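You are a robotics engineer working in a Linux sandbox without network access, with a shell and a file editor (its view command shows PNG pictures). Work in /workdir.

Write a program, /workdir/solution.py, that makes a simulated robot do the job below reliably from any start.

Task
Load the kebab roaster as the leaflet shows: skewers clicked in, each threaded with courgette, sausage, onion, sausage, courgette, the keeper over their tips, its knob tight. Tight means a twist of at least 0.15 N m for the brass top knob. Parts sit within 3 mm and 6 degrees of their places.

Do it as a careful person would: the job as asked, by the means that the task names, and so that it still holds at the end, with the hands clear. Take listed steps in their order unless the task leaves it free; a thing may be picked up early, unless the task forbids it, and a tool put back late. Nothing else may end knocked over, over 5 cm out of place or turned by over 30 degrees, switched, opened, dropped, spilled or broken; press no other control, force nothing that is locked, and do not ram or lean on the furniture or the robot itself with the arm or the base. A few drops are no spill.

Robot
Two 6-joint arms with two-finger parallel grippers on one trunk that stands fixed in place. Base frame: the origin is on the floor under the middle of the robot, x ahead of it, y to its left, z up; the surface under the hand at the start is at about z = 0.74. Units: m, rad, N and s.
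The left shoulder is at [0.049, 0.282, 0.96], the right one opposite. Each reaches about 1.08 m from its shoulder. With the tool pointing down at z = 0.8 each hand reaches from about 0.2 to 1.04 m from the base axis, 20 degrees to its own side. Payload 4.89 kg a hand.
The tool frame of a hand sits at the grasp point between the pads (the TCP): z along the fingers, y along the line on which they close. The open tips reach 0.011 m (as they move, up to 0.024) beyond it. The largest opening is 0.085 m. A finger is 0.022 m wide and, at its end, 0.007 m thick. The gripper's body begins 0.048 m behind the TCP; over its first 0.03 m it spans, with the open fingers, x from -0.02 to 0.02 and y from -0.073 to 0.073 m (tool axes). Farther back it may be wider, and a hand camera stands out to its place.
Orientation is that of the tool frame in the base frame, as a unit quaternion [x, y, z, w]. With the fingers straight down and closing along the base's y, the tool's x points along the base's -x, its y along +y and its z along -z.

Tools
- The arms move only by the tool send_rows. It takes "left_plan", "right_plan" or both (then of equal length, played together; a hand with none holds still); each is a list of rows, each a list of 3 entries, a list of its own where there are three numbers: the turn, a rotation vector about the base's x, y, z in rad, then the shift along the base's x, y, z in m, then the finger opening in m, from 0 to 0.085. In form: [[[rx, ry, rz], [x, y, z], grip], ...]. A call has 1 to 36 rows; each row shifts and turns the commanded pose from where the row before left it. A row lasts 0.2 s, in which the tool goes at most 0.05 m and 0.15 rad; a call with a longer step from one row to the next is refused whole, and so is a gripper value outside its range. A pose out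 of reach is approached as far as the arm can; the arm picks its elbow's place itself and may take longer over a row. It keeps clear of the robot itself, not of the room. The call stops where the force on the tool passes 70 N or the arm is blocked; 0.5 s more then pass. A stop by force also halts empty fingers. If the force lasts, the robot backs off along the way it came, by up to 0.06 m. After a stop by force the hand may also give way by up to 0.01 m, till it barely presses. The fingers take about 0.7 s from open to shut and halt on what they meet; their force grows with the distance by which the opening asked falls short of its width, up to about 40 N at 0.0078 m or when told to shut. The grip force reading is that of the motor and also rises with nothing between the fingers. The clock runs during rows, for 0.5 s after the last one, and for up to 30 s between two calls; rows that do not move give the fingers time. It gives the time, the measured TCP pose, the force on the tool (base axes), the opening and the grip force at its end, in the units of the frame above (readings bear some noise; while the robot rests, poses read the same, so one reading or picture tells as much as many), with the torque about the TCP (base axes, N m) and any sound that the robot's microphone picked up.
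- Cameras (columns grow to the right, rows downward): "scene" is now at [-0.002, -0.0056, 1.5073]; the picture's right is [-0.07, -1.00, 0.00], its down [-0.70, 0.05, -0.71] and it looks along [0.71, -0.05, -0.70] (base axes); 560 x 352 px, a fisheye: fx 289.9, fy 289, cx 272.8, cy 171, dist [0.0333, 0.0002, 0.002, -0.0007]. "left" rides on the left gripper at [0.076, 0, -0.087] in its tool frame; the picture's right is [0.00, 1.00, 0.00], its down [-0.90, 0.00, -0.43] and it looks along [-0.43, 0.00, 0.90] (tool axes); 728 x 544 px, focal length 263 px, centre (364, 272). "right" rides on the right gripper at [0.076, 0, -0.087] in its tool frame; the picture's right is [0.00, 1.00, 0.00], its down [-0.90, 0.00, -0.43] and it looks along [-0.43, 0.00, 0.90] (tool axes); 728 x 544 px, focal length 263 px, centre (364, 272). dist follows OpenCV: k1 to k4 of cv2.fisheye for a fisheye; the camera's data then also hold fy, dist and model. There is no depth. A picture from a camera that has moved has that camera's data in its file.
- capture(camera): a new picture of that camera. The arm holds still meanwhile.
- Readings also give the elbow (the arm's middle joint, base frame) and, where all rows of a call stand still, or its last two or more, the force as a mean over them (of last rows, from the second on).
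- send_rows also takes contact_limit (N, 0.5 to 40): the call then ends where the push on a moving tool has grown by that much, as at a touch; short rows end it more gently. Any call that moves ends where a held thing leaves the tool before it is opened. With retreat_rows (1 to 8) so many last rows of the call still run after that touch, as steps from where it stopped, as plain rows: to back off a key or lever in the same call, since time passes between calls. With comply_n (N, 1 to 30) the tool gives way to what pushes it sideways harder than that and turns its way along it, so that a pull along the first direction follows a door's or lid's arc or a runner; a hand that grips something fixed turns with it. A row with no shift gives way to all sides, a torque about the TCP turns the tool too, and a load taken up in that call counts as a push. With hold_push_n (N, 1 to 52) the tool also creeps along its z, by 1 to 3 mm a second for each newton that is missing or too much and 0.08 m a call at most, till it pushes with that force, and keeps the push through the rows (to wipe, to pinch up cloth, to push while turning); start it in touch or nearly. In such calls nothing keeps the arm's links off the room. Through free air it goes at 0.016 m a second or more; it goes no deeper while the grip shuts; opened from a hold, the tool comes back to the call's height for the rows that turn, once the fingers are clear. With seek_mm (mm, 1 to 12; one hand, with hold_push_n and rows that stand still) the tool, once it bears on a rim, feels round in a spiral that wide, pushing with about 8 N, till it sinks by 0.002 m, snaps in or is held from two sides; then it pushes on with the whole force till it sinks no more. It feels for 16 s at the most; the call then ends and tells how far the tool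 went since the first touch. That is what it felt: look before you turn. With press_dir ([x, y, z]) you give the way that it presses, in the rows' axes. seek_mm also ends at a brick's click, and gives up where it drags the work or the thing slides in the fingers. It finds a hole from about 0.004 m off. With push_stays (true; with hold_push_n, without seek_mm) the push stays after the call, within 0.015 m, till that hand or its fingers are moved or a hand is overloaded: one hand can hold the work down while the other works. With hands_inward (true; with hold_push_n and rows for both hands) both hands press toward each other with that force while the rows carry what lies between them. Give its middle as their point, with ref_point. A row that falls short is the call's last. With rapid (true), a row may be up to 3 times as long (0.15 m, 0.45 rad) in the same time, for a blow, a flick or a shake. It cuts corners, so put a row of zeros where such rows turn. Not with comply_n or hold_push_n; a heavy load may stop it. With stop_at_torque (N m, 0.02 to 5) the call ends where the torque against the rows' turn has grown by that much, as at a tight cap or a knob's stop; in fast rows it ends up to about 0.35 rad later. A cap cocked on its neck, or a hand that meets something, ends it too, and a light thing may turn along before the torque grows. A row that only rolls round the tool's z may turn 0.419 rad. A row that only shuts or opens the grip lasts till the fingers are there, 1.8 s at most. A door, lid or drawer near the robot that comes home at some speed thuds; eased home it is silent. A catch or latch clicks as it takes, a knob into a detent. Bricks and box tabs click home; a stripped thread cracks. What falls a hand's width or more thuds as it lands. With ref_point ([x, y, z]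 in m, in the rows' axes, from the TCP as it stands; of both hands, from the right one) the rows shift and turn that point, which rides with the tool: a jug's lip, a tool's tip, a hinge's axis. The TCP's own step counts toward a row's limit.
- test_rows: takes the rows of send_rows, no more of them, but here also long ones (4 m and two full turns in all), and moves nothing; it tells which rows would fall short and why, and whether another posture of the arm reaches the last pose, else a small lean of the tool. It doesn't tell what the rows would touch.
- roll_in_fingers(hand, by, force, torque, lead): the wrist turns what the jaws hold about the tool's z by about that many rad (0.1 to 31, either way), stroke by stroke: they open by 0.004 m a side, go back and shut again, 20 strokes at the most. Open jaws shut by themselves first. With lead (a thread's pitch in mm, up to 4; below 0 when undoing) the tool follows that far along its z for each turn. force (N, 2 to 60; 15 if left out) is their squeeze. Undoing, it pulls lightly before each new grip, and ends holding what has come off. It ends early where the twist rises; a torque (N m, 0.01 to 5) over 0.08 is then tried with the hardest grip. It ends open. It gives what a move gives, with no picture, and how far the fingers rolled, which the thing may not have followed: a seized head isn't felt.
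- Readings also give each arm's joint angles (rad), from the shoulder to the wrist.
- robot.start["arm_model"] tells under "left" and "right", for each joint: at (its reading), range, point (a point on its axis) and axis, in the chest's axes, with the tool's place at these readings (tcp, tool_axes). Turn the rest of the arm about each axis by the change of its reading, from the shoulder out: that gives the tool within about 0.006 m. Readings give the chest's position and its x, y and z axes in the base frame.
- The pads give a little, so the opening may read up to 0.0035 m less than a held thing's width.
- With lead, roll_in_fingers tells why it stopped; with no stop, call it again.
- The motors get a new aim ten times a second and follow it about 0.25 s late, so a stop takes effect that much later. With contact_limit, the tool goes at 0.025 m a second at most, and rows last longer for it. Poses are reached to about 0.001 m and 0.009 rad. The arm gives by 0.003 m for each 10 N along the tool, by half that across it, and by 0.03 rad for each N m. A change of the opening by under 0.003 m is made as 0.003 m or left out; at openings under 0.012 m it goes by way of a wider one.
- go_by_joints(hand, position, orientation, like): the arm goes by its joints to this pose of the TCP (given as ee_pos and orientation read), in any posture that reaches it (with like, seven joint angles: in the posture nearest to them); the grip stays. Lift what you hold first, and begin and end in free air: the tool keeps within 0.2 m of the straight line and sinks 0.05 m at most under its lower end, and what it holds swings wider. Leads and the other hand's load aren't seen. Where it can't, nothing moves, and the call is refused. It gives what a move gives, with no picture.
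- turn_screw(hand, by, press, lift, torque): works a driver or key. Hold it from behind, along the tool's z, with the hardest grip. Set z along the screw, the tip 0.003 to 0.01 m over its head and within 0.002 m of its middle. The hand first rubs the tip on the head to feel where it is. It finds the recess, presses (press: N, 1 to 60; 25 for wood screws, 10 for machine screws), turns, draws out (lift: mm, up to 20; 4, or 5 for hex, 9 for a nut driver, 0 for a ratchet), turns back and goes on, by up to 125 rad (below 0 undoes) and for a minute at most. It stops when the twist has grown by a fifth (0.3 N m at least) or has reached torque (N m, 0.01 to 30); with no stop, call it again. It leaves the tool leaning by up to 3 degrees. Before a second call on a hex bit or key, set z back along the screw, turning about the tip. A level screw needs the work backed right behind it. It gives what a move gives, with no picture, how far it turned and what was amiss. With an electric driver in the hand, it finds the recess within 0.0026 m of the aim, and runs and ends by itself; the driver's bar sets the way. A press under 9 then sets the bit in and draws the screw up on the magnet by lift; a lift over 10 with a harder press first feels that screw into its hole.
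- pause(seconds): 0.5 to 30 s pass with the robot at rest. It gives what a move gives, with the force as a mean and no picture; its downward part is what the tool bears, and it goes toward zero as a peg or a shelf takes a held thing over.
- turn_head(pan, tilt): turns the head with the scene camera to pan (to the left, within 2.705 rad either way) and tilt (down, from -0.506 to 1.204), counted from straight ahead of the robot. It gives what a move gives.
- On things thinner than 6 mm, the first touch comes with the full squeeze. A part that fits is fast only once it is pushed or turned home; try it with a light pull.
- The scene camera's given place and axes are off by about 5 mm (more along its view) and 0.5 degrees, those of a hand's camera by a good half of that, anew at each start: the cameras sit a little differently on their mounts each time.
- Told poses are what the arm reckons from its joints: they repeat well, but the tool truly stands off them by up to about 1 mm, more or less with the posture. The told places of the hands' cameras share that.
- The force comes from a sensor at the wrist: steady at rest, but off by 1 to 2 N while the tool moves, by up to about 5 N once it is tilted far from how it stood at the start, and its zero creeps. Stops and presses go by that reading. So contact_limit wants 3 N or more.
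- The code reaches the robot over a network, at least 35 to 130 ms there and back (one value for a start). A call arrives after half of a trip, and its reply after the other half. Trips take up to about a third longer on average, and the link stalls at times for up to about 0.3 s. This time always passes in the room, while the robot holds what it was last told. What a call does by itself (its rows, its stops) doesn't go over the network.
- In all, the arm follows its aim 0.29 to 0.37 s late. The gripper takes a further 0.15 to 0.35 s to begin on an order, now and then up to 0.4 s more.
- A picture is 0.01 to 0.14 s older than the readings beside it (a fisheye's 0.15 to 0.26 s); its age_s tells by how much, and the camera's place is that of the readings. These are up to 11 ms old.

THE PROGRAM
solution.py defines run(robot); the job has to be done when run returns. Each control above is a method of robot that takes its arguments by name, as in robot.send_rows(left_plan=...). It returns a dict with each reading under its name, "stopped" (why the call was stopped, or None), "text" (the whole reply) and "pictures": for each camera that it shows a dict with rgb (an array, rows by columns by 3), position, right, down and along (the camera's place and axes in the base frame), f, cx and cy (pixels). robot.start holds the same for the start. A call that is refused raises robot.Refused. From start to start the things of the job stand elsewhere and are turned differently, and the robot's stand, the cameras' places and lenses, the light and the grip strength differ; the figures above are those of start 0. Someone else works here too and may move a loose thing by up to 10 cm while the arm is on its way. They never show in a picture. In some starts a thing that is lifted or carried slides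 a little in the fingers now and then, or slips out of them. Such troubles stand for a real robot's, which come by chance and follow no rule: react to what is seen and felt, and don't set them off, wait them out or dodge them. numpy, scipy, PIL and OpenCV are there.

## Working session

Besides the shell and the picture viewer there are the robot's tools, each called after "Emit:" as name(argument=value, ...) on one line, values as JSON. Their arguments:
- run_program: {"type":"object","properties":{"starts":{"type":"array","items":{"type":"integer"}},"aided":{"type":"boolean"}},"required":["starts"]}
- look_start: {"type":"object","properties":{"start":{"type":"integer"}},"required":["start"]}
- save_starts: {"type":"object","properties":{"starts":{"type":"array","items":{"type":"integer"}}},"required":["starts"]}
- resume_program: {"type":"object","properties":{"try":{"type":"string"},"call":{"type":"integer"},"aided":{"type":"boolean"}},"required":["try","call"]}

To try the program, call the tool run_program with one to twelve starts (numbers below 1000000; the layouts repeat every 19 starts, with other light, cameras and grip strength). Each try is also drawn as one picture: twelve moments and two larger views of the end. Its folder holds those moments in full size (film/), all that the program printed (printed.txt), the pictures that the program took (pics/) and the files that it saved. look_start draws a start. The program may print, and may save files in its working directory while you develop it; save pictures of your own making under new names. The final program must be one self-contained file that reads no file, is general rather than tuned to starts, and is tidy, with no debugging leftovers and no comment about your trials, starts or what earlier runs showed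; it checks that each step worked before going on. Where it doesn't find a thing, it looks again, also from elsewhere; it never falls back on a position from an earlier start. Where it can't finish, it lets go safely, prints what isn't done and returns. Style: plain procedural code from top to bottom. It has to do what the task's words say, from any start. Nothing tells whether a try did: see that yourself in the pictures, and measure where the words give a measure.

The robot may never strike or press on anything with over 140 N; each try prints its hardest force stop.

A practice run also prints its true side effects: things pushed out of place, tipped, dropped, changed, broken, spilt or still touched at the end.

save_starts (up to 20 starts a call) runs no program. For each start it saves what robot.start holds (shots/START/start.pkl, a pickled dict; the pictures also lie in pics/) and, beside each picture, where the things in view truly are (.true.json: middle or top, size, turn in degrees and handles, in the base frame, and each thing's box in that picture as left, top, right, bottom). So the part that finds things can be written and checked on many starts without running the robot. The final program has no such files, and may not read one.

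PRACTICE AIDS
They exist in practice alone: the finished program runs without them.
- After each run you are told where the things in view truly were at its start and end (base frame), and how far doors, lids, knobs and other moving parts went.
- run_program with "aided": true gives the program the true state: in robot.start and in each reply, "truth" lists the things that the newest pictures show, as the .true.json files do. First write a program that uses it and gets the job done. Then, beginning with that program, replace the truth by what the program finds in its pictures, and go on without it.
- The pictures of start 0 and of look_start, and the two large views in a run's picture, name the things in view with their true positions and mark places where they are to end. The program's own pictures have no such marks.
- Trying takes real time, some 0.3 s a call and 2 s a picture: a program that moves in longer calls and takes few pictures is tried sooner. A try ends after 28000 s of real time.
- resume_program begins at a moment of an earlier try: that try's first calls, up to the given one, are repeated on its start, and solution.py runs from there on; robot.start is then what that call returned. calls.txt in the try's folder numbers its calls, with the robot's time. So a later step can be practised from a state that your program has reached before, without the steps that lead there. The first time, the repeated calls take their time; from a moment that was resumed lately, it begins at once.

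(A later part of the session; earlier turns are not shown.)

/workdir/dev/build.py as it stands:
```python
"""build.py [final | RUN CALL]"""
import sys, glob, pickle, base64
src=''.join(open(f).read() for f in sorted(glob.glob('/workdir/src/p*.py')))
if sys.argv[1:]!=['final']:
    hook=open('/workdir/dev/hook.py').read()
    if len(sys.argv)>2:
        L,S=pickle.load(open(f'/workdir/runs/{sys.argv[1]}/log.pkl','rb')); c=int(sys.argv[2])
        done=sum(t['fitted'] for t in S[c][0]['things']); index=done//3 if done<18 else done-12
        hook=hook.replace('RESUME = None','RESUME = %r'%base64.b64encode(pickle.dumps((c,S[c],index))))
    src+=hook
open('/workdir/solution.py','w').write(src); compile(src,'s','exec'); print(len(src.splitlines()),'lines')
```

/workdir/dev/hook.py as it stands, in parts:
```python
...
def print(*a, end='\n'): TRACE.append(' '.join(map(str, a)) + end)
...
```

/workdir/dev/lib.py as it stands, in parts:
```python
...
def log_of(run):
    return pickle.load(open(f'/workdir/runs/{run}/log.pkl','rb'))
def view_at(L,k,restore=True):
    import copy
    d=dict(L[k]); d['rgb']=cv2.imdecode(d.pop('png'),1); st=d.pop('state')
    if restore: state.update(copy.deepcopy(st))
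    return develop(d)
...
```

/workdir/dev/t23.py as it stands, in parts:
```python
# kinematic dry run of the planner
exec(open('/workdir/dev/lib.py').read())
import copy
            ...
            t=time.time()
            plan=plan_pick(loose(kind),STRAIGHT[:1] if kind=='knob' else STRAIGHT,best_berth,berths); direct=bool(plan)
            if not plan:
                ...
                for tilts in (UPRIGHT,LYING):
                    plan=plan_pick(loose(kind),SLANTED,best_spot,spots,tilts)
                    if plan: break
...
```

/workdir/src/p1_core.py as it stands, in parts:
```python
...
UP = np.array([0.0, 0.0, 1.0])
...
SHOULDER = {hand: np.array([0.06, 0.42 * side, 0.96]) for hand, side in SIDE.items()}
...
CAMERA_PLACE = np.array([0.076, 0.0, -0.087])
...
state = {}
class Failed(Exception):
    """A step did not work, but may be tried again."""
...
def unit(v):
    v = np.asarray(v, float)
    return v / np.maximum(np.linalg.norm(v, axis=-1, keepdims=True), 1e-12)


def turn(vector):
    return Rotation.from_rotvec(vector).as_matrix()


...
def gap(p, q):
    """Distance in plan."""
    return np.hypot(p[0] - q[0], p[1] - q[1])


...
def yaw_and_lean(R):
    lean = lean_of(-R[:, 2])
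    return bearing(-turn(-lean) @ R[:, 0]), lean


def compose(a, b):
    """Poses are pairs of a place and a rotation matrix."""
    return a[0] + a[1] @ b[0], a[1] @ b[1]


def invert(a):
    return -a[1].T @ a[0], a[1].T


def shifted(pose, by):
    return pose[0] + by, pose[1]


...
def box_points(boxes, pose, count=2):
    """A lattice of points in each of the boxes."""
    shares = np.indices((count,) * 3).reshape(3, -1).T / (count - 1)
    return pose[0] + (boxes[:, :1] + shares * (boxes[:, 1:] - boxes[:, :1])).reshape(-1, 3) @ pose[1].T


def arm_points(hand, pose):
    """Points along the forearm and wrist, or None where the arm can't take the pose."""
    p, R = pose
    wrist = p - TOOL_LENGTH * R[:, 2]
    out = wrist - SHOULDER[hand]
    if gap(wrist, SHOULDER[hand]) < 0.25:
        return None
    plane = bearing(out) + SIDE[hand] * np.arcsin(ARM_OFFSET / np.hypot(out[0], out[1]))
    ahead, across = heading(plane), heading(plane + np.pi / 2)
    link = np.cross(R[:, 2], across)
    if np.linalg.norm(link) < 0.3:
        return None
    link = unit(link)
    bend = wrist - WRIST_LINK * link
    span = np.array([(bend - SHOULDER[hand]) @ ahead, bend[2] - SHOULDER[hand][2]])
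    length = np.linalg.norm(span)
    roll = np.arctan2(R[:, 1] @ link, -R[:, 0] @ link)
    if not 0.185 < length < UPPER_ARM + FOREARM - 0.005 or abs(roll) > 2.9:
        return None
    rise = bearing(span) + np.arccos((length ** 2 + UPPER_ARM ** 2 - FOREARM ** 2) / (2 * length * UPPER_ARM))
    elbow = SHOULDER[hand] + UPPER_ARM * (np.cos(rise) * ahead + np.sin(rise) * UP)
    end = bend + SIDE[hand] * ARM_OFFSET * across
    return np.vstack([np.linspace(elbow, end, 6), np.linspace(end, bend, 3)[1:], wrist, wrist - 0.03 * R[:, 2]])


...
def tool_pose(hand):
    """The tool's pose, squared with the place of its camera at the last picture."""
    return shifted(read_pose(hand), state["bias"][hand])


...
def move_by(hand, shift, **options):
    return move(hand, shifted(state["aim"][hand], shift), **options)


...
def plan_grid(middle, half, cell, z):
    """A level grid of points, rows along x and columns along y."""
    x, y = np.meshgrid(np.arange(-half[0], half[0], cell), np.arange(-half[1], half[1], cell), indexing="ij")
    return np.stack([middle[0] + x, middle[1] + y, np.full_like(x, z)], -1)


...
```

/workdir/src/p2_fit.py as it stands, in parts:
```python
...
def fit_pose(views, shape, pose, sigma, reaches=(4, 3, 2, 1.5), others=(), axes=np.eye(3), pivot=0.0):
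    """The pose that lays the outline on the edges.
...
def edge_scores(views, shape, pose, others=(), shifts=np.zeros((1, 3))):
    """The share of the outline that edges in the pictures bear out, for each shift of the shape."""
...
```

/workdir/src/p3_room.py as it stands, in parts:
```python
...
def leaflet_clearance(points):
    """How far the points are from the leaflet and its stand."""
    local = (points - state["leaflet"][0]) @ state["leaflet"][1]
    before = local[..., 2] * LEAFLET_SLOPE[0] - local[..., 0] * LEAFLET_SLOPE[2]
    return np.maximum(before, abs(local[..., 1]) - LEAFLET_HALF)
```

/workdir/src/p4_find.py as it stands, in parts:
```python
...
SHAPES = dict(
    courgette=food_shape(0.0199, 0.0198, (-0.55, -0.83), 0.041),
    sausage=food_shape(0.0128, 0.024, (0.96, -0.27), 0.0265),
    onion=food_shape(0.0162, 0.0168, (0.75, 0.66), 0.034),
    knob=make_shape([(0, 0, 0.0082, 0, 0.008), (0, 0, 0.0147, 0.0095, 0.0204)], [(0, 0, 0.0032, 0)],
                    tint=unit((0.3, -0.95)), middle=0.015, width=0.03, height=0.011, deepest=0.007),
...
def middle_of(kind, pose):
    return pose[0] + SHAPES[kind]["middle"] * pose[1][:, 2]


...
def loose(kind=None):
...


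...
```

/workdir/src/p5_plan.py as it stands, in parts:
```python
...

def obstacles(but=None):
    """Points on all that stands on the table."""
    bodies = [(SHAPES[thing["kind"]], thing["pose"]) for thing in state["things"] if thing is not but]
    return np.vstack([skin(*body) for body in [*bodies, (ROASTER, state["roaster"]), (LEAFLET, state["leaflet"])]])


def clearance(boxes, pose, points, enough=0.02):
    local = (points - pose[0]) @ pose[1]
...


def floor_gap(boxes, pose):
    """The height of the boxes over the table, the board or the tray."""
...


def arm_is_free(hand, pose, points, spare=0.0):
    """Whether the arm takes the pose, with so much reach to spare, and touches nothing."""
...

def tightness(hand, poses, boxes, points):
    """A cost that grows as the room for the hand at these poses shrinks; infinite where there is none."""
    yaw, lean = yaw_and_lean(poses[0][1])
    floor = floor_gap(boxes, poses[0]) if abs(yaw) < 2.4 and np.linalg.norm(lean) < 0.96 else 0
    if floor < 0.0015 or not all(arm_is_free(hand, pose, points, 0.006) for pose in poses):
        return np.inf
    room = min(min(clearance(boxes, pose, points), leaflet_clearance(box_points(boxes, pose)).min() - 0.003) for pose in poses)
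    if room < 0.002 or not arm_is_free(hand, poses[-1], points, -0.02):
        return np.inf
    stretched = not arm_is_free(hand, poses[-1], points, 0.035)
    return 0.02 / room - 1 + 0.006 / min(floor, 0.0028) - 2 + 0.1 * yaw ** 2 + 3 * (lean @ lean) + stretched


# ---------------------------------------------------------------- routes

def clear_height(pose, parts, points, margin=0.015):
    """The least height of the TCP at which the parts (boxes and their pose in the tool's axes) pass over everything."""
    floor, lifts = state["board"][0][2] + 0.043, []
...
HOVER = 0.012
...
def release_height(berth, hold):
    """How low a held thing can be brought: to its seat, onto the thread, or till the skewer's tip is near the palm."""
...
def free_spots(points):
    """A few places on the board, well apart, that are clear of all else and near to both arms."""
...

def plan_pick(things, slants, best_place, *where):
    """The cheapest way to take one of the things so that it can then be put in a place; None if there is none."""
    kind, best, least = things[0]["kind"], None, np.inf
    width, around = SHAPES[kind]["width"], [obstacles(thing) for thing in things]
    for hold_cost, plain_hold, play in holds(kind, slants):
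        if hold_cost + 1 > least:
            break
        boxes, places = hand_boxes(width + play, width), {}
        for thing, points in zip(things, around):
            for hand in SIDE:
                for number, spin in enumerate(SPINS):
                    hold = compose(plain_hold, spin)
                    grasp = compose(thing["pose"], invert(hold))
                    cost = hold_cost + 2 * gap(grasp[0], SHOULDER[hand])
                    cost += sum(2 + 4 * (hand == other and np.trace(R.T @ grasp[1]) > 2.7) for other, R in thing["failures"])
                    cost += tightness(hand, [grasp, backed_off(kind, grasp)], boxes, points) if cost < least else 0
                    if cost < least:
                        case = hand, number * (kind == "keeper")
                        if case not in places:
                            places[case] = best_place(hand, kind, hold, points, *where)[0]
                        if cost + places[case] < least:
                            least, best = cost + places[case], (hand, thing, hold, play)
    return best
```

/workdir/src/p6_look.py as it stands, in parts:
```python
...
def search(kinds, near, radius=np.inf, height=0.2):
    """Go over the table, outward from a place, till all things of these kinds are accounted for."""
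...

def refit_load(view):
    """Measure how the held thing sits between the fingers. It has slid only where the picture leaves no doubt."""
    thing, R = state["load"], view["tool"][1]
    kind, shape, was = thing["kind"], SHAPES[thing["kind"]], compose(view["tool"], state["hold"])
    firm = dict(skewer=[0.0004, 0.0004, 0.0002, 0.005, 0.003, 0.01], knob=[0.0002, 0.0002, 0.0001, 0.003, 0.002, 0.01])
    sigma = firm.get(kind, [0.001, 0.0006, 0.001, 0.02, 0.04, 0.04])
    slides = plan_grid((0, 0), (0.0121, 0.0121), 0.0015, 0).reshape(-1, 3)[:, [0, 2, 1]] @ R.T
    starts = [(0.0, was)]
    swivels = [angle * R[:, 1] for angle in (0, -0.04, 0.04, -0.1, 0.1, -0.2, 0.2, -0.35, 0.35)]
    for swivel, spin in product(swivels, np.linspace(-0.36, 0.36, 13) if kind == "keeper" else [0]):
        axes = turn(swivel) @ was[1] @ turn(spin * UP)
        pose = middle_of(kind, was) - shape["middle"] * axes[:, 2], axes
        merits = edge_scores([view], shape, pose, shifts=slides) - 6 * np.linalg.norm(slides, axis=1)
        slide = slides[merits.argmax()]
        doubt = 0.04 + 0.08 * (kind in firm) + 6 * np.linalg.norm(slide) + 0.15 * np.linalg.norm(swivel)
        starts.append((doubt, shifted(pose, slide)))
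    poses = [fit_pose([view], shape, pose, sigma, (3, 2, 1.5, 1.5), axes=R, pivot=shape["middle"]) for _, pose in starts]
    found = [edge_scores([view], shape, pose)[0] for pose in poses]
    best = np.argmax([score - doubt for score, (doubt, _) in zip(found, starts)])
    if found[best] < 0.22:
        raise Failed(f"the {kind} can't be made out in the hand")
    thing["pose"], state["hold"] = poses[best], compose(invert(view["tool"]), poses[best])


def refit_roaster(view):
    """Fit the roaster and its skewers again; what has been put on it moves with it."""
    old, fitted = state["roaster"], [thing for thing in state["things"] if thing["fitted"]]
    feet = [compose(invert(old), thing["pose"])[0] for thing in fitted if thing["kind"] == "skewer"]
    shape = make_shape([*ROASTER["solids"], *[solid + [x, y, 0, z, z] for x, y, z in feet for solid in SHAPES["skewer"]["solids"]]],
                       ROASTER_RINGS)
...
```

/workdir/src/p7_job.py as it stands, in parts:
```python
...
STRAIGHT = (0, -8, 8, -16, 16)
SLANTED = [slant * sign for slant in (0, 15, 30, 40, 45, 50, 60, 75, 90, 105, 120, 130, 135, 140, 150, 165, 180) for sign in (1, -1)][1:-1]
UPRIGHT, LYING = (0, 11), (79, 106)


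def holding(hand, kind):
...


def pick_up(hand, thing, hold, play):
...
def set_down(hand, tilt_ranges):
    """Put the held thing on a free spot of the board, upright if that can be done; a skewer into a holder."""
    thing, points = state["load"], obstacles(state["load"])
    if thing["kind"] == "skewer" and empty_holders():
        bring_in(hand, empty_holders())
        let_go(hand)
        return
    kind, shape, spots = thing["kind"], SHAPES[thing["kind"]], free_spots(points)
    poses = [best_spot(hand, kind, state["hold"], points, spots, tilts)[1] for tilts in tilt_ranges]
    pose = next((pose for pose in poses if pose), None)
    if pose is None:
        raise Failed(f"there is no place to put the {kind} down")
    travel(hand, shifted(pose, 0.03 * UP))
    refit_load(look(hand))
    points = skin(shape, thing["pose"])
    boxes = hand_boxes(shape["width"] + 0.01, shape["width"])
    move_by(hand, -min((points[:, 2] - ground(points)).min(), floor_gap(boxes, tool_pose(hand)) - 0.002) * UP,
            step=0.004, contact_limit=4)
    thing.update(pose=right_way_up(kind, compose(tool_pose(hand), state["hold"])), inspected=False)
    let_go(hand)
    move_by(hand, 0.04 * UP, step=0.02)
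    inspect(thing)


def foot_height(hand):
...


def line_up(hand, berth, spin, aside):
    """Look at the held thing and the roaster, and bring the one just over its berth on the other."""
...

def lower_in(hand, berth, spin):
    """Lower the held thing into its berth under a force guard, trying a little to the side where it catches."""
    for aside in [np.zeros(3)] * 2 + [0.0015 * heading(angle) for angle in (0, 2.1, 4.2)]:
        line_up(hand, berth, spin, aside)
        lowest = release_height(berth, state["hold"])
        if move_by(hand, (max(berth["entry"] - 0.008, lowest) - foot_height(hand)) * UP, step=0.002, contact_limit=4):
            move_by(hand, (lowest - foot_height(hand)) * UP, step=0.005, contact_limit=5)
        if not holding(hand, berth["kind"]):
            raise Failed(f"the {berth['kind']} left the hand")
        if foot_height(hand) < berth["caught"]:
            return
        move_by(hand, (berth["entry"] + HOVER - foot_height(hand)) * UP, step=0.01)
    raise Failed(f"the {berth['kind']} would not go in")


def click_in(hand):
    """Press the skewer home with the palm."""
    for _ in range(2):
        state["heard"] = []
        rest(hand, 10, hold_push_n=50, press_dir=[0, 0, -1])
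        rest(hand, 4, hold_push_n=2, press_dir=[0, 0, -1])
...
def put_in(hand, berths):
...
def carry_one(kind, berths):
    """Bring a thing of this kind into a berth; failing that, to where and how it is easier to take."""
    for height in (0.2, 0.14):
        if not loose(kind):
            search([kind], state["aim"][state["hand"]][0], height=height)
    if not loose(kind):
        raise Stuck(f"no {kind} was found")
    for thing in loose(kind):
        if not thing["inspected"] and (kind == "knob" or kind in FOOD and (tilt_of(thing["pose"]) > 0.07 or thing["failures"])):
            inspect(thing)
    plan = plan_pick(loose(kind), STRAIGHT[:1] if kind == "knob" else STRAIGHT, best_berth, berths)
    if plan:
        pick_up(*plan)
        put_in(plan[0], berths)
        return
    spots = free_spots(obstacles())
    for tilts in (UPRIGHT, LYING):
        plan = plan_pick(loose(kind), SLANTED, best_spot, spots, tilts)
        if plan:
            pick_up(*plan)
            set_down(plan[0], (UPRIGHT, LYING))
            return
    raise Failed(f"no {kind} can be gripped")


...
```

View /workdir/v/a.png

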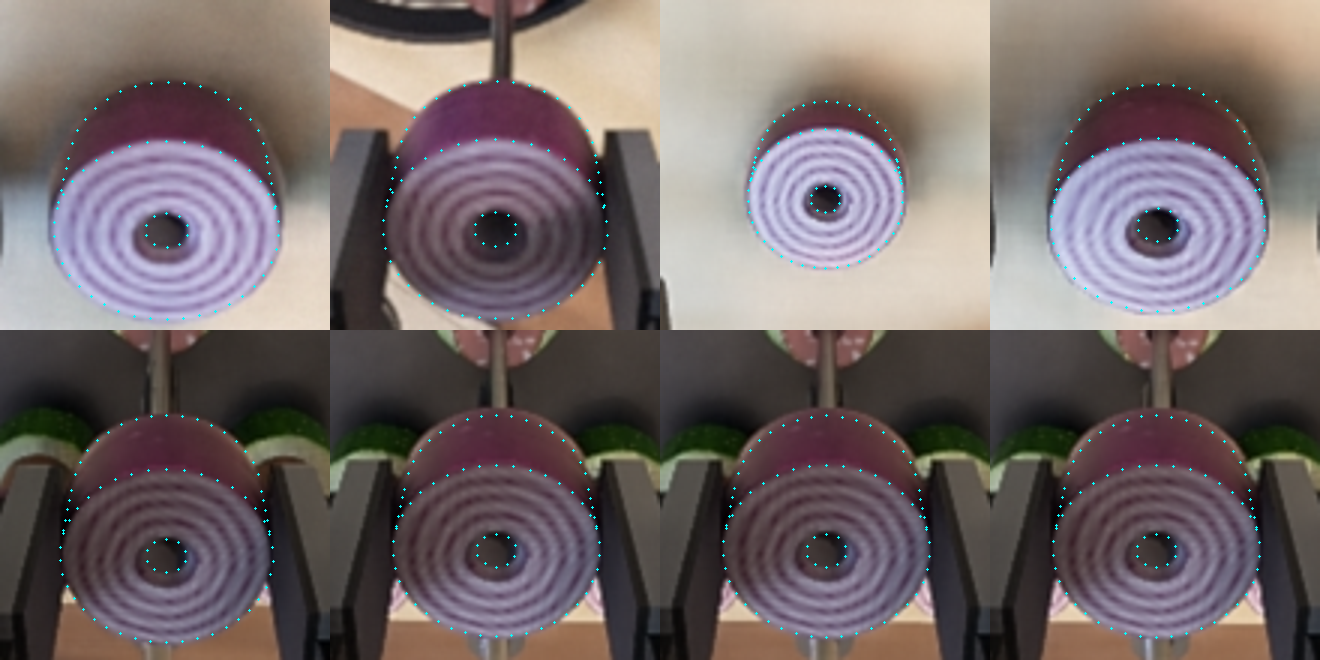

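```bash
cd /workdir && cat > dev/sub.py <<'E'
def sub(f,*pairs):
    f='/workdir/'+f; s=open(f).read()
    for a,b in pairs:
        assert s.count(a)>=1,(f,a); s=s.replace(a,b)
    open(f,'w').write(s)
def func(f,name,new):
    """replace a top-level function"""
    import re
    f='/workdir/'+f; s=open(f).read()
    a=s.index('def %s('%name); m=re.search(r'\n\n\n(?=\S)',s[a:]); b=a+m.start() if m else len(s.rstrip('\n'))
    open(f,'w').write(s[:a]+new.strip('\n')+s[b:])
E
python3 - <<'E'
import sys; sys.path.insert(0,'/workdir/dev')
from sub import *
sub('src/p1_core.py',("    if gap(wrist, SHOULDER[hand]) < 0.25:\n","    if min(gap(wrist, shoulder) for shoulder in SHOULDER.values()) < 0.25:\n"))
func('src/p5_plan.py','tightness','''
def tightness(hand, poses, boxes, points):
    """A cost that grows as the room for the hand at these poses shrinks.

    It passes MARGINAL where no room is left for errors, and is infinite where there is none at all.
    """
    yaw, lean = yaw_and_lean(poses[0][1])
    floor = floor_gap(boxes, poses[0]) if abs(yaw) < 2.5 and np.linalg.norm(lean) < 1.05 else 0
    if floor < 0.0005 or not all(arm_is_free(hand, pose, points) for pose in poses):
        return np.inf
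    room = min(min(clearance(boxes, pose, points), leaflet_clearance(box_points(boxes, pose)).min() - 0.003) for pose in poses)
    if room < 0.0005:
        return np.inf
    cramped = [not arm_is_free(hand, poses[-1], points, spare) for spare in (-0.02, 0.006, 0.015, 0.035)]
    marginal = any(cramped[:2]) or room < 0.002 or floor < 0.0015 or abs(yaw) > 2.4 or np.linalg.norm(lean) > 0.96
    return MARGINAL * marginal + 0.02 / room + 0.006 / min(floor, 0.0028) - 3 + 0.1 * yaw ** 2 + 3 * (lean @ lean) + sum(cramped)
''')
sub('src/p5_plan.py',("def obstacles(but=None):","MARGINAL = 100\n\n\ndef obstacles(but=None):"),
 ("def plan_pick(things, slants, best_place, *where):","def plan_pick(things, slants, least, best_place, *where):"),
 ('''put in a place; None if there is none."""
    kind, best, least = things[0]["kind"], None, np.inf
''','''put in a place; None if none costs under least."""
    kind, best = things[0]["kind"], None
'''))
func('src/p6_look.py','refit_load','''
def refit_load(view):
    """Measure how the held thing sits between the fingers.

    A picture tells little along the line of sight, so the thing has slid only where it leaves no doubt, and likeliest downward.
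    """
    thing, R = state["load"], view["tool"][1]
    kind, shape, was = thing["kind"], SHAPES[thing["kind"]], compose(view["tool"], state["hold"])
    firm = dict(skewer=[0.0004, 0.0004, 0.0002, 0.005, 0.003, 0.01], knob=[0.0002, 0.0002, 0.0001, 0.003, 0.002, 0.01])
    sigma = firm.get(kind, [0.001, 0.0006, 0.0003, 0.02, 0.04, 0.04])
    sight = unit(was[0] - view["eye"])
    frame = np.column_stack([np.cross(R[:, 1], sight), R[:, 1], sight])
    slides = plan_grid((0, 0), (0.0121, 0.0121), 0.001, 0).reshape(-1, 3)[:, [0, 2, 1]]
    slide_doubts = abs(slides) @ [30, 0, 6] + 10 * (-slides[:, 2]).clip(0)
    starts = [(0.0, was)]
    swivels = [angle * R[:, 1] for angle in (0, -0.04, 0.04, -0.1, 0.1, -0.2, 0.2, -0.35, 0.35)]
    for swivel, spin in product(swivels, np.linspace(-0.36, 0.36, 13) if kind == "keeper" else [0]):
        axes = turn(swivel) @ was[1] @ turn(spin * UP)
        pose = middle_of(kind, was) - shape["middle"] * axes[:, 2], axes
        best = np.argmax(edge_scores([view], shape, pose, shifts=slides @ R.T) - slide_doubts)
        doubt = 0.04 + 0.08 * (kind in firm) + slide_doubts[best] + 0.15 * np.linalg.norm(swivel)
        starts.append((doubt, shifted(pose, R @ slides[best])))
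    poses = [fit_pose([view], shape, pose, sigma, (3, 2, 1.5, 1.5), axes=frame, pivot=shape["middle"]) for _, pose in starts]
    found = [edge_scores([view], shape, pose)[0] for pose in poses]
    best = np.argmax([score - doubt for score, (doubt, _) in zip(found, starts)])
    if found[best] < 0.22:
        raise Failed(f"the {kind} can't be made out in the hand")
    thing["pose"], state["hold"] = poses[best], compose(invert(view["tool"]), poses[best])
''')
func('src/p7_job.py','lower_in','''
def lower_in(hand, berth, spin):
    """Lower the held thing into its berth under a force guard, trying a little to the side where it catches."""
    for attempt, aside in enumerate(ASIDES):
        line_up(hand, berth, spin, tool_pose(hand)[1] @ aside)
        lowest = release_height(berth, state["hold"])
        if move_by(hand, (max(berth["entry"] - 0.008, lowest) - foot_height(hand)) * UP, step=0.002, contact_limit=4):
            move_by(hand, (lowest - foot_height(hand)) * UP, step=0.005, contact_limit=5)
        if not holding(hand, berth["kind"]):
            raise Failed(f"the {berth['kind']} left the hand")
        if foot_height(hand) < berth["caught"]:
            return
        early = foot_height(hand) - berth["entry"] - 0.0008
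        if attempt == 0 and abs(early) < 0.007:
            # The height of the touch tells what the picture can't: the distance from the camera.
            sight = state["hold"][0] - CAMERA_PLACE
            state["hold"] = shifted(state["hold"], early * sight / sight[2])
        move_by(hand, (berth["entry"] + HOVER - foot_height(hand)) * UP, step=0.01)
    raise Failed(f"the {berth['kind']} would not go in")
''')
sub('src/p7_job.py',("UPRIGHT, LYING = (0, 11), (79, 106)\n","UPRIGHT, LYING = (0, 11), (79, 106)\nASIDES = 0.001 * np.array([[0, 0, 0], [0, 0, 0], [-2, 0, 0], [2, 0, 0], [0, 1.5, 0], [0, -1.5, 0], [-3.5, 0, 0], [3.5, 0, 0]])\n"))
s=open('/workdir/src/p7_job.py').read()
a=s.index("    plan = plan_pick(loose(kind), STRAIGHT[:1]"); b=s.index('    raise Failed(f"no {kind} can be gripped")')
s=s[:a]+'''    for limit in (MARGINAL, np.inf):
        plan = plan_pick(loose(kind), STRAIGHT[:1] if kind == "knob" else STRAIGHT, limit, best_berth, berths)
        if plan:
            pick_up(*plan)
            put_in(plan[0], berths)
            return
        for tilts in (UPRIGHT, LYING):
            plan = plan_pick(loose(kind), SLANTED, limit, best_spot, free_spots(obstacles()), tilts)
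            if plan:
                pick_up(*plan)
                set_down(plan[0], (UPRIGHT, LYING))
                return
'''+s[b:]
open('/workdir/src/p7_job.py','w').write(s)
sub('dev/t23.py',("else STRAIGHT,best_berth","else STRAIGHT,100,best_berth"),("SLANTED,best_spot","SLANTED,100,best_spot"))
E
cat > dev/t40.py <<'E'
# in-hand refit: on logged first views, unperturbed and with pretended slides
exec(open('/workdir/dev/lib.py').read())
import collections
rng=np.random.default_rng(0); D=collections.defaultdict(list)
for run in ('020_start33','020_start20'):
    L,S=log_of(run)
    for k,d in enumerate(L):
        if d['state']['load'] and 'pick_up' in L[k-1]['tag']:
            v=view_at(L,k); kind=state['load']['kind']; h0=state['hold']; t=time.time()
            refit_load(v); h1=state['hold']; t=time.time()-t
            e0=1000*(h1[0]-h0[0])
            dz=rng.uniform(0.002,0.008); sw=rng.uniform(-0.15,0.15)*(rng.random()<0.5)
            m=middle_of(kind,h1)-[0,0,dz]; R=turn([0,sw,0])@h1[1]
            state['hold']=(m-SHAPES[kind]['middle']*R[:,2],R)
            try: refit_load(v); e1=1000*(state['hold'][0]-h1[0]); a=np.degrees(Rotation.from_matrix(state['hold'][1]@h1[1].T).as_rotvec()[1])
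            except Failed: e1=np.full(3,99); a=99
            print(k,'%-9s'%kind,e0.round(1),'| dz %.1f sw %3.0f ->'%(1000*dz,np.degrees(sw)),e1.round(1),'%.1f'%a,'  %.1fs'%t, '<<<' if abs(e1[0])>1.2 or abs(e0[0])>1.2 else '')
E
python3 dev/t40.py
```

```text
18 skewer    [ 0.1 -0.3 -0. ] | dz 5.8 sw  -4 -> [ 3.1  0.2 -5.9] 1.8   0.1s <<<
22 skewer    [-0.   0.4  0. ] | dz 2.1 sw   0 -> [ 0.3  0.  -2. ] 0.1   0.1s 
26 skewer    [ 0.1 -0.4  0. ] | dz 5.6 sw   0 -> [ 3.6  0.1 -5.9] 2.3   0.0s <<<
36 courgette [-0.3  0.2 -0.2] | dz 7.6 sw   5 -> [-0.1  0.1  0.2] 0.1   0.1s 
40 courgette [ 0.3 -0.   0.1] | dz 7.1 sw  -0 -> [ 0.1 -0.  -0.1] 0.1   0.1s 
44 courgette [ 1.2 -0.1  0.7] | dz 3.1 sw   0 -> [-0.3  0.3  0.6] 0.4   0.1s 
58 courgette [-0.4  0.  -0.2] | dz 3.8 sw  -1 -> [ 0.3 -0.1  1. ] 2.0   0.1s 
65 sausage   [-0.4 -0.1  0.1] | dz 2.7 sw   0 -> [-0.2 -0.1  0.2] -0.2   0.1s 
69 sausage   [-0.   0.6  0.1] | dz 5.7 sw  -0 -> [-1.2 -0.2  1.2] -0.4   0.1s <<<
73 sausage   [ 0.2 -0.1  0.2] | dz 7.9 sw   0 -> [-0.1 -0.1  0.1] 0.1   0.1s 
81 onion     [-0.1  0.1  0. ] | dz 6.1 sw  -2 -> [-0.  -0.  -0.1] -0.3   0.1s 
85 onion     [ 0.4 -0.  -0. ] | dz 6.3 sw   0 -> [ 0.3 -0.   0.8] 2.1   0.1s 
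89 onion     [ 0.4 -0.   0. ] | dz 4.9 sw   0 -> [-0. -0. -0.] -0.1   0.1s 
96 sausage   [-0.3  0.1 -0. ] | dz 4.1 sw   1 -> [-0.1 -0.  -0.1] -0.6   0.1s 
100 sausage   [ 0.1 -0.3  0.3] | dz 5.6 sw  -3 -> [-0.4  0.1  0.3] -0.5   0.1s 
104 sausage   [-0.4  0.  -0.4] | dz 7.3 sw  -0 -> [-0.3  0.1  0.4] -0.2   0.1s 
110 sausage   [ 0.2 -0.2  0. ] | dz 2.5 sw   0 -> [-0.   0.1 -0.4] -1.1   0.1s 
114 courgette [-0.2  0.   0. ] | dz 3.4 sw   6 -> [-0.2 -0.   0.3] 0.3   0.1s 
118 courgette [-0.3  0.1  0. ] | dz 4.0 sw  -6 -> [-1.1 -0.3  1.1] -1.0   0.1s 
122 courgette [ 0.  -0.3 -0.1] | dz 6.8 sw  -5 -> [-0.5  0.1 -0.9] -2.2   0.1s 
126 keeper    [ 0.1 -0.   0.2] | dz 4.4 sw  -5 -> [-0.5 -0.1 -0.4] -2.7   1.4s 
135 knob      [-0.2 -0.1 -0.1] | dz 5.5 sw  -0 -> [ 2.  -0.  -3.5] -0.0   0.1s <<<
141 knob      [-1.9  0.  -1. ] | dz 3.2 sw   8 -> [-0.6 -0.  -1. ] -3.9   0.1s <<<
147 knob      [-0.1 -0.  -0.1] | dz 2.6 sw   0 -> [ 0.7 -0.  -0.6] 2.3   0.1s 
18 skewer    [-0.1  0.1 -0. ] | dz 4.6 sw   8 -> [ 2.6  0.1 -4.7] 2.1   0.0s <<<
22 skewer    [ 0.1 -0.   0. ] | dz 4.6 sw   0 -> [ 0.4  0.2 -4.4] 0.1   0.0s 
26 skewer    [0.  0.2 0. ] | dz 7.7 sw  -0 -> [ 3.9 -0.  -6.8] 2.3   0.1s <<<
36 courgette [-0.4  0.1 -0.3] | dz 5.0 sw   0 -> [ 0.   0.  -0.1] -0.1   0.1s 
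40 courgette [-0.3 -0.1 -0.3] | dz 4.5 sw   0 -> [-0.2  0.   0.2] -0.3   0.1s 
44 courgette [ 0.1  0.1 -0. ] | dz 7.6 sw  -0 -> [-0.1 -0.   0.1] -0.1   0.1s 
48 sausage   [ 0.3 -0.1  0.1] | dz 7.6 sw   8 -> [0.2 0.  0.3] 1.8   0.1s 
52 sausage   [0.6 0.  0.2] | dz 7.2 sw   0 -> [ 0.2 -0.1 -0.1] 0.5   0.1s 
56 sausage   [ 0.2 -0.1  0.1] | dz 2.9 sw   0 -> [-0.2 -0.   0.1] -1.1   0.1s 
60 onion     [ 0.  0. -0.] | dz 6.9 sw  -0 -> [-0.  0.  0.] -0.0   0.1s 
64 onion     [0.5 0.1 0.1] | dz 6.8 sw   7 -> [-0.   0.1  1. ] 1.6   0.1s 
68 onion     [ 0.1 -0.1  0. ] | dz 5.2 sw  -0 -> [ 0.   0.  -0.2] -0.3   0.1s 
72 sausage   [0.2 0.1 0.2] | dz 2.2 sw   0 -> [ 0.9  0.1 -1.5] -0.5   0.1s 
81 sausage   [-0.2  0.1  0.2] | dz 2.2 sw   4 -> [-0.1  0.  -0.1] -0.6   0.1s 
85 sausage   [0.5 0.  0.1] | dz 6.5 sw   0 -> [-0.1  0.   0.3] 0.3   0.1s 
89 courgette [0.1 0.2 0.2] | dz 2.4 sw   6 -> [-0.2 -0.2  0.5] 0.5   0.1s 
93 courgette [-0.2  0.1 -0.2] | dz 4.1 sw  -0 -> [ 0.1 -0.  -0.1] 0.0   0.1s 
97 courgette [0.2 0.2 0.1] | dz 5.4 sw  -4 -> [-0.2 -0.   0.4] 0.2   0.1s 
101 keeper    [-0.1  0.1  0.1] | dz 7.3 sw  -5 -> [ 0.   0.  -0.1] -0.1   1.2s 
111 knob      [-0.1  0.  -0. ] | dz 3.7 sw   0 -> [-0.4 -0.  -0.3] -2.3   0.1s 
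117 knob      [ 0.1 -0.   0.1] | dz 6.9 sw   1 -> [ 3.3 -0.  -1.2] 12.5   0.1s <<<
```

```bash
cd /workdir && python3 - <<'E'
import sys; sys.path.insert(0,'/workdir/dev')
from sub import *
sub('src/p6_look.py',("doubt = 0.04 + 0.08 * (kind in firm) + slide_doubts[best] + 0.15 * np.linalg.norm(swivel)",
 "doubt = slide_doubts[best] + (0.06 + 1.2 * np.linalg.norm(swivel) if kind in firm else 0.04 + 0.15 * np.linalg.norm(swivel))"))
E
sed -i "s/for run in ('020_start33','020_start20')/for run in ('020_start33','020_start20','020_start27','020_start23')/; s/            refit_load(v); h1/            if kind not in ('skewer','knob'): continue\n            refit_load(v); h1/" dev/t40.py; python3 dev/t40.py
```

```text
18 skewer    [ 0.1 -0.3 -0. ] | dz 5.8 sw  -4 -> [ 3.1  0.2 -5.9] 1.8   0.0s <<<
22 skewer    [-0.   0.4  0. ] | dz 2.1 sw   0 -> [ 0.3  0.  -2. ] 0.1   0.0s 
26 skewer    [ 0.1 -0.4  0. ] | dz 5.6 sw   0 -> [ 3.6  0.1 -5.9] 2.3   0.0s <<<
135 knob      [-0.2 -0.1 -0.1] | dz 7.6 sw   5 -> [ 2.3 -0.  -4.2] 3.1   0.1s <<<
141 knob      [ 0.1 -0.   0.1] | dz 7.1 sw  -0 -> [-0.  -0.1  2.8] -0.0   0.1s 
147 knob      [-0.1 -0.  -0.1] | dz 3.1 sw   0 -> [ 0.2  0.  -0.9] 0.0   0.1s 
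18 skewer    [-0.1  0.1 -0. ] | dz 3.8 sw  -1 -> [-2.4  0.   4.1] -1.3   0.1s <<<
22 skewer    [ 0.1 -0.   0. ] | dz 2.7 sw   0 -> [ 0.4  0.2 -2.6] 0.1   0.0s 
26 skewer    [0.  0.2 0. ] | dz 5.7 sw  -0 -> [ 0.9 -0.  -1.8] 0.0   0.1s 
111 knob      [-0.1  0.  -0. ] | dz 7.9 sw   0 -> [-0.1 -0.   0. ] -0.0   0.1s 
117 knob      [ 0.1 -0.   0.1] | dz 6.1 sw  -2 -> [-0.5 -0.  -0.1] -1.9   0.1s 
18 skewer    [0.1 0.  0. ] | dz 6.3 sw   0 -> [ 0.5  0.1 -0.5] 0.4   0.1s 
22 skewer    [-0.   0.1 -0. ] | dz 4.9 sw   0 -> [-0.1  0.  -0. ] 0.0   0.1s 
26 skewer    [-0.1 -0.4 -0. ] | dz 4.1 sw   1 -> [ 2.2  0.1 -4.1] 1.3   0.1s <<<
125 knob      [ 0.  0. -0.] | dz 5.6 sw  -3 -> [-0.9  0.   0.3] -2.8   0.1s 
18 skewer    [-0.2 -0.  -0.1] | dz 7.3 sw  -0 -> [-0.1 -0.  -0.5] -0.0   0.1s 
22 skewer    [-0.2 -0.1 -0.1] | dz 2.5 sw   0 -> [ 0.2  0.1 -2.5] 0.0   0.1s 
26 skewer    [ 0.2 -0.2  0. ] | dz 3.4 sw   6 -> [ 0.9 -0.1 -0.7] 0.7   0.1s 
```

```bash
cd /workdir && python3 - <<'E'
import sys; sys.path.insert(0,'/workdir/dev')
from sub import *
sub('src/p6_look.py',("(0.06 + 1.2 * np.linalg.norm(swivel) if kind in firm","(0.06 + 0.1 * swivel.any() if kind in firm"))
sub('src/p7_job.py',("abs(early) < 0.007","abs(early) < 0.012"))
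E
python3 dev/t40.py; timeout 560 python3 dev/t23.py 4 1 2>&1 | cut -c1-200
```

```text
18 skewer    [ 0.1 -0.3 -0. ] | dz 5.8 sw  -4 -> [ 3.1  0.2 -5.9] 1.8   0.1s <<<
22 skewer    [-0.   0.4  0. ] | dz 2.1 sw   0 -> [ 0.3  0.  -2. ] 0.1   0.1s 
26 skewer    [ 0.1 -0.4  0. ] | dz 5.6 sw   0 -> [ 0.7 -0.1 -0.8] -0.0   0.1s 
135 knob      [-0.2 -0.1 -0.1] | dz 7.6 sw   5 -> [ 2.1 -0.  -3.7] -0.3   0.1s <<<
141 knob      [ 4.5 -0.2  6.6] | dz 7.1 sw  -0 -> [-0.2 -0.1  0.6] -0.0   0.1s <<<
147 knob      [-0.1 -0.  -0.1] | dz 3.1 sw   0 -> [ 0.2  0.  -0.9] 0.0   0.1s 
18 skewer    [-0.1  0.1 -0. ] | dz 3.8 sw  -1 -> [-2.4  0.   4.1] -1.3   0.1s <<<
22 skewer    [ 0.1 -0.   0. ] | dz 2.7 sw   0 -> [ 0.4  0.2 -2.6] 0.1   0.1s 
26 skewer    [0.  0.2 0. ] | dz 5.7 sw  -0 -> [ 0.9 -0.  -1.8] 0.0   0.1s 
111 knob      [-0.1  0.  -0. ] | dz 7.9 sw   0 -> [-0.1 -0.   0. ] -0.0   0.1s 
117 knob      [ 0.1 -0.   0.1] | dz 6.1 sw  -2 -> [-0.5 -0.  -0.1] -1.9   0.1s 
18 skewer    [0.1 0.  0. ] | dz 6.3 sw   0 -> [ 0.5  0.1 -0.5] 0.4   0.1s 
22 skewer    [-0.   0.1 -0. ] | dz 4.9 sw   0 -> [-0.1  0.  -0. ] 0.0   0.1s 
26 skewer    [-0.1 -0.4 -0. ] | dz 4.1 sw   1 -> [ 2.2  0.1 -4.1] 1.3   0.1s <<<
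125 knob      [ 0.  0. -0.] | dz 5.6 sw  -3 -> [-0.9  0.   0.3] -2.8   0.1s 
18 skewer    [-0.2 -0.  -0.1] | dz 7.3 sw  -0 -> [-0.1 -0.  -0.5] -0.0   0.1s 
22 skewer    [-0.2 -0.1 -0.1] | dz 2.5 sw   0 -> [ 0.2  0.1 -2.5] 0.0   0.1s 
26 skewer    [ 0.2 -0.2  0. ] | dz 3.4 sw   6 -> [ 0.9 -0.1 -0.7] 0.7   0.1s 
== start 4
  skewer    left        (0.821 0.081 0.852 yaw   -0 lean 16) room 0.0200 play 0.020 depth 0.0240 aside 0.000 -> (0.854 -0.028 0.884 yaw  -75 lean 16) top 0.945  plan 1.7s all 2.2s
  courgette right       (0.645 0.153 0.777 yaw    0 lean  0) room 0.0200 play 0.020 depth 0.0070 aside 0.000 -> (0.855 -0.111 0.937 yaw  105 lean  0) top 0.959  plan 8.7s all 10.0s
  courgette right       (0.721 0.134 0.779 yaw  -60 lean  8) room 0.0200 play 0.020 depth 0.0050 aside 0.000 -> (0.853 -0.030 0.939 yaw -120 lean  8) top 0.941  plan 13.2s all 13.4s
  courgette left        (0.753 0.210 0.777 yaw  -15 lean  0) room 0.0197 play 0.020 depth 0.0070 aside 0.000 -> (0.782 -0.070 0.937 yaw    0 lean  0) top 0.939  plan 8.4s all 8.9s
  sausage   right       (0.783 -0.488 0.781 yaw    0 lean  8) room 0.0200 play 0.020 depth 0.0070 aside 0.000 -> (0.853 -0.030 0.941 yaw -120 lean  8) top 0.963  plan 11.1s all 11.3s
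  sausage   right       (0.811 -0.372 0.779 yaw   -0 lean  0) room 0.0200 play 0.020 depth 0.0090 aside 0.000 -> (0.782 -0.070 0.939 yaw    0 lean  0) top 0.940  plan 9.1s all 9.3s
  onion     right       (0.879 -0.324 0.780 yaw  -15 lean  8) room 0.0200 play 0.020 depth 0.0030 aside 0.000 -> (0.853 -0.030 0.940 yaw -120 lean  8) top 0.963  plan 6.1s all 6.4s
  courgette left        (0.844 0.324 0.778 yaw  -60 lean  8) room 0.0200 play 0.020 depth 0.0070 aside 0.000 -> (0.854 -0.026 0.937 yaw  -75 lean  8) top 0.939  plan 6.1s all 6.3s
     tilt 10.0  courgette left  RELAY (0.954 0.278 0.776 yaw  -10 lean  7) room 0.0200 play 0.020 depth 0.0050 aside 0.000 -> (0.655 0.007 0.781 yaw  -15 lean 20) top 0.830  plan 14.1s all 14.6s
  keeper    left        (0.865 0.221 0.781 yaw   -0 lean 16) room 0.0200 play 0.020 depth 0.0035 aside 0.000 -> (0.825 -0.070 0.959 yaw    0 lean 16) top 0.962  plan 0.6s all 0.7s
  total 119s
== start 1
  courgette right       (0.551 -0.015 0.778 yaw   -0 lean  0) room 0.0200 play 0.020 depth 0.0050 aside 0.000 -> (0.632 -0.019 0.941 yaw   -0 lean  0) top 0.942  plan 7.9s all 8.5s
  sausage   right       (0.778 -0.309 0.780 yaw  -45 lean  0) room 0.0200 play 0.020 depth 0.0090 aside 0.000 -> (0.632 -0.019 0.940 yaw   -0 lean  0) top 0.942  plan 9.3s all 9.4s
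     tilt 10.0  knob      left  RELAY (0.444 -0.250 0.770 yaw   -3 lean 31) room 0.0200 play 0.020 depth 0.0050 aside 0.000 -> (0.508 -0.018 0.781 yaw -105 lean 50) top 0.833  plan 9.1s all 9.5s
  total 83s
```

```bash
cd /workdir && python3 - <<'E'
import sys; sys.path.insert(0,'/workdir/dev')
from sub import *
sub('src/p6_look.py',('''    firm = dict(skewer=[0.0004, 0.0004, 0.0002, 0.005, 0.003, 0.01], knob=[0.0002, 0.0002, 0.0001, 0.003, 0.002, 0.01])
    sigma = firm.get(kind, [0.001, 0.0006, 0.0003, 0.02, 0.04, 0.04])
''','''    firm = kind == "skewer" or kind == "knob" and state["hold"][1][2, 2] < -0.99
    sigma = [0.0003, 0.0004, 0.0001, 0.005, 0.002, 0.01] if firm else [0.001, 0.0006, 0.0003, 0.02, 0.04, 0.04]
'''),("if kind in firm else","if firm else"))
sub('src/p5_plan.py',("    return MARGINAL * marginal + 0.02 / room + 0.006 / min(floor, 0.0028) - 3 + 0.1 * yaw ** 2 + 3 * (lean @ lean) + sum(cramped)",
"    awkward = 0.1 * yaw ** 2 + 3 * (lean @ lean) + 0.5 * sum(cramped)\n    return MARGINAL * marginal + 0.02 / room + 0.006 / min(floor, 0.0028) - 3 + awkward"))
E
python3 dev/t40.py | grep -c '<<<'; python3 dev/build.py
```

```text
5
1537 lines
```

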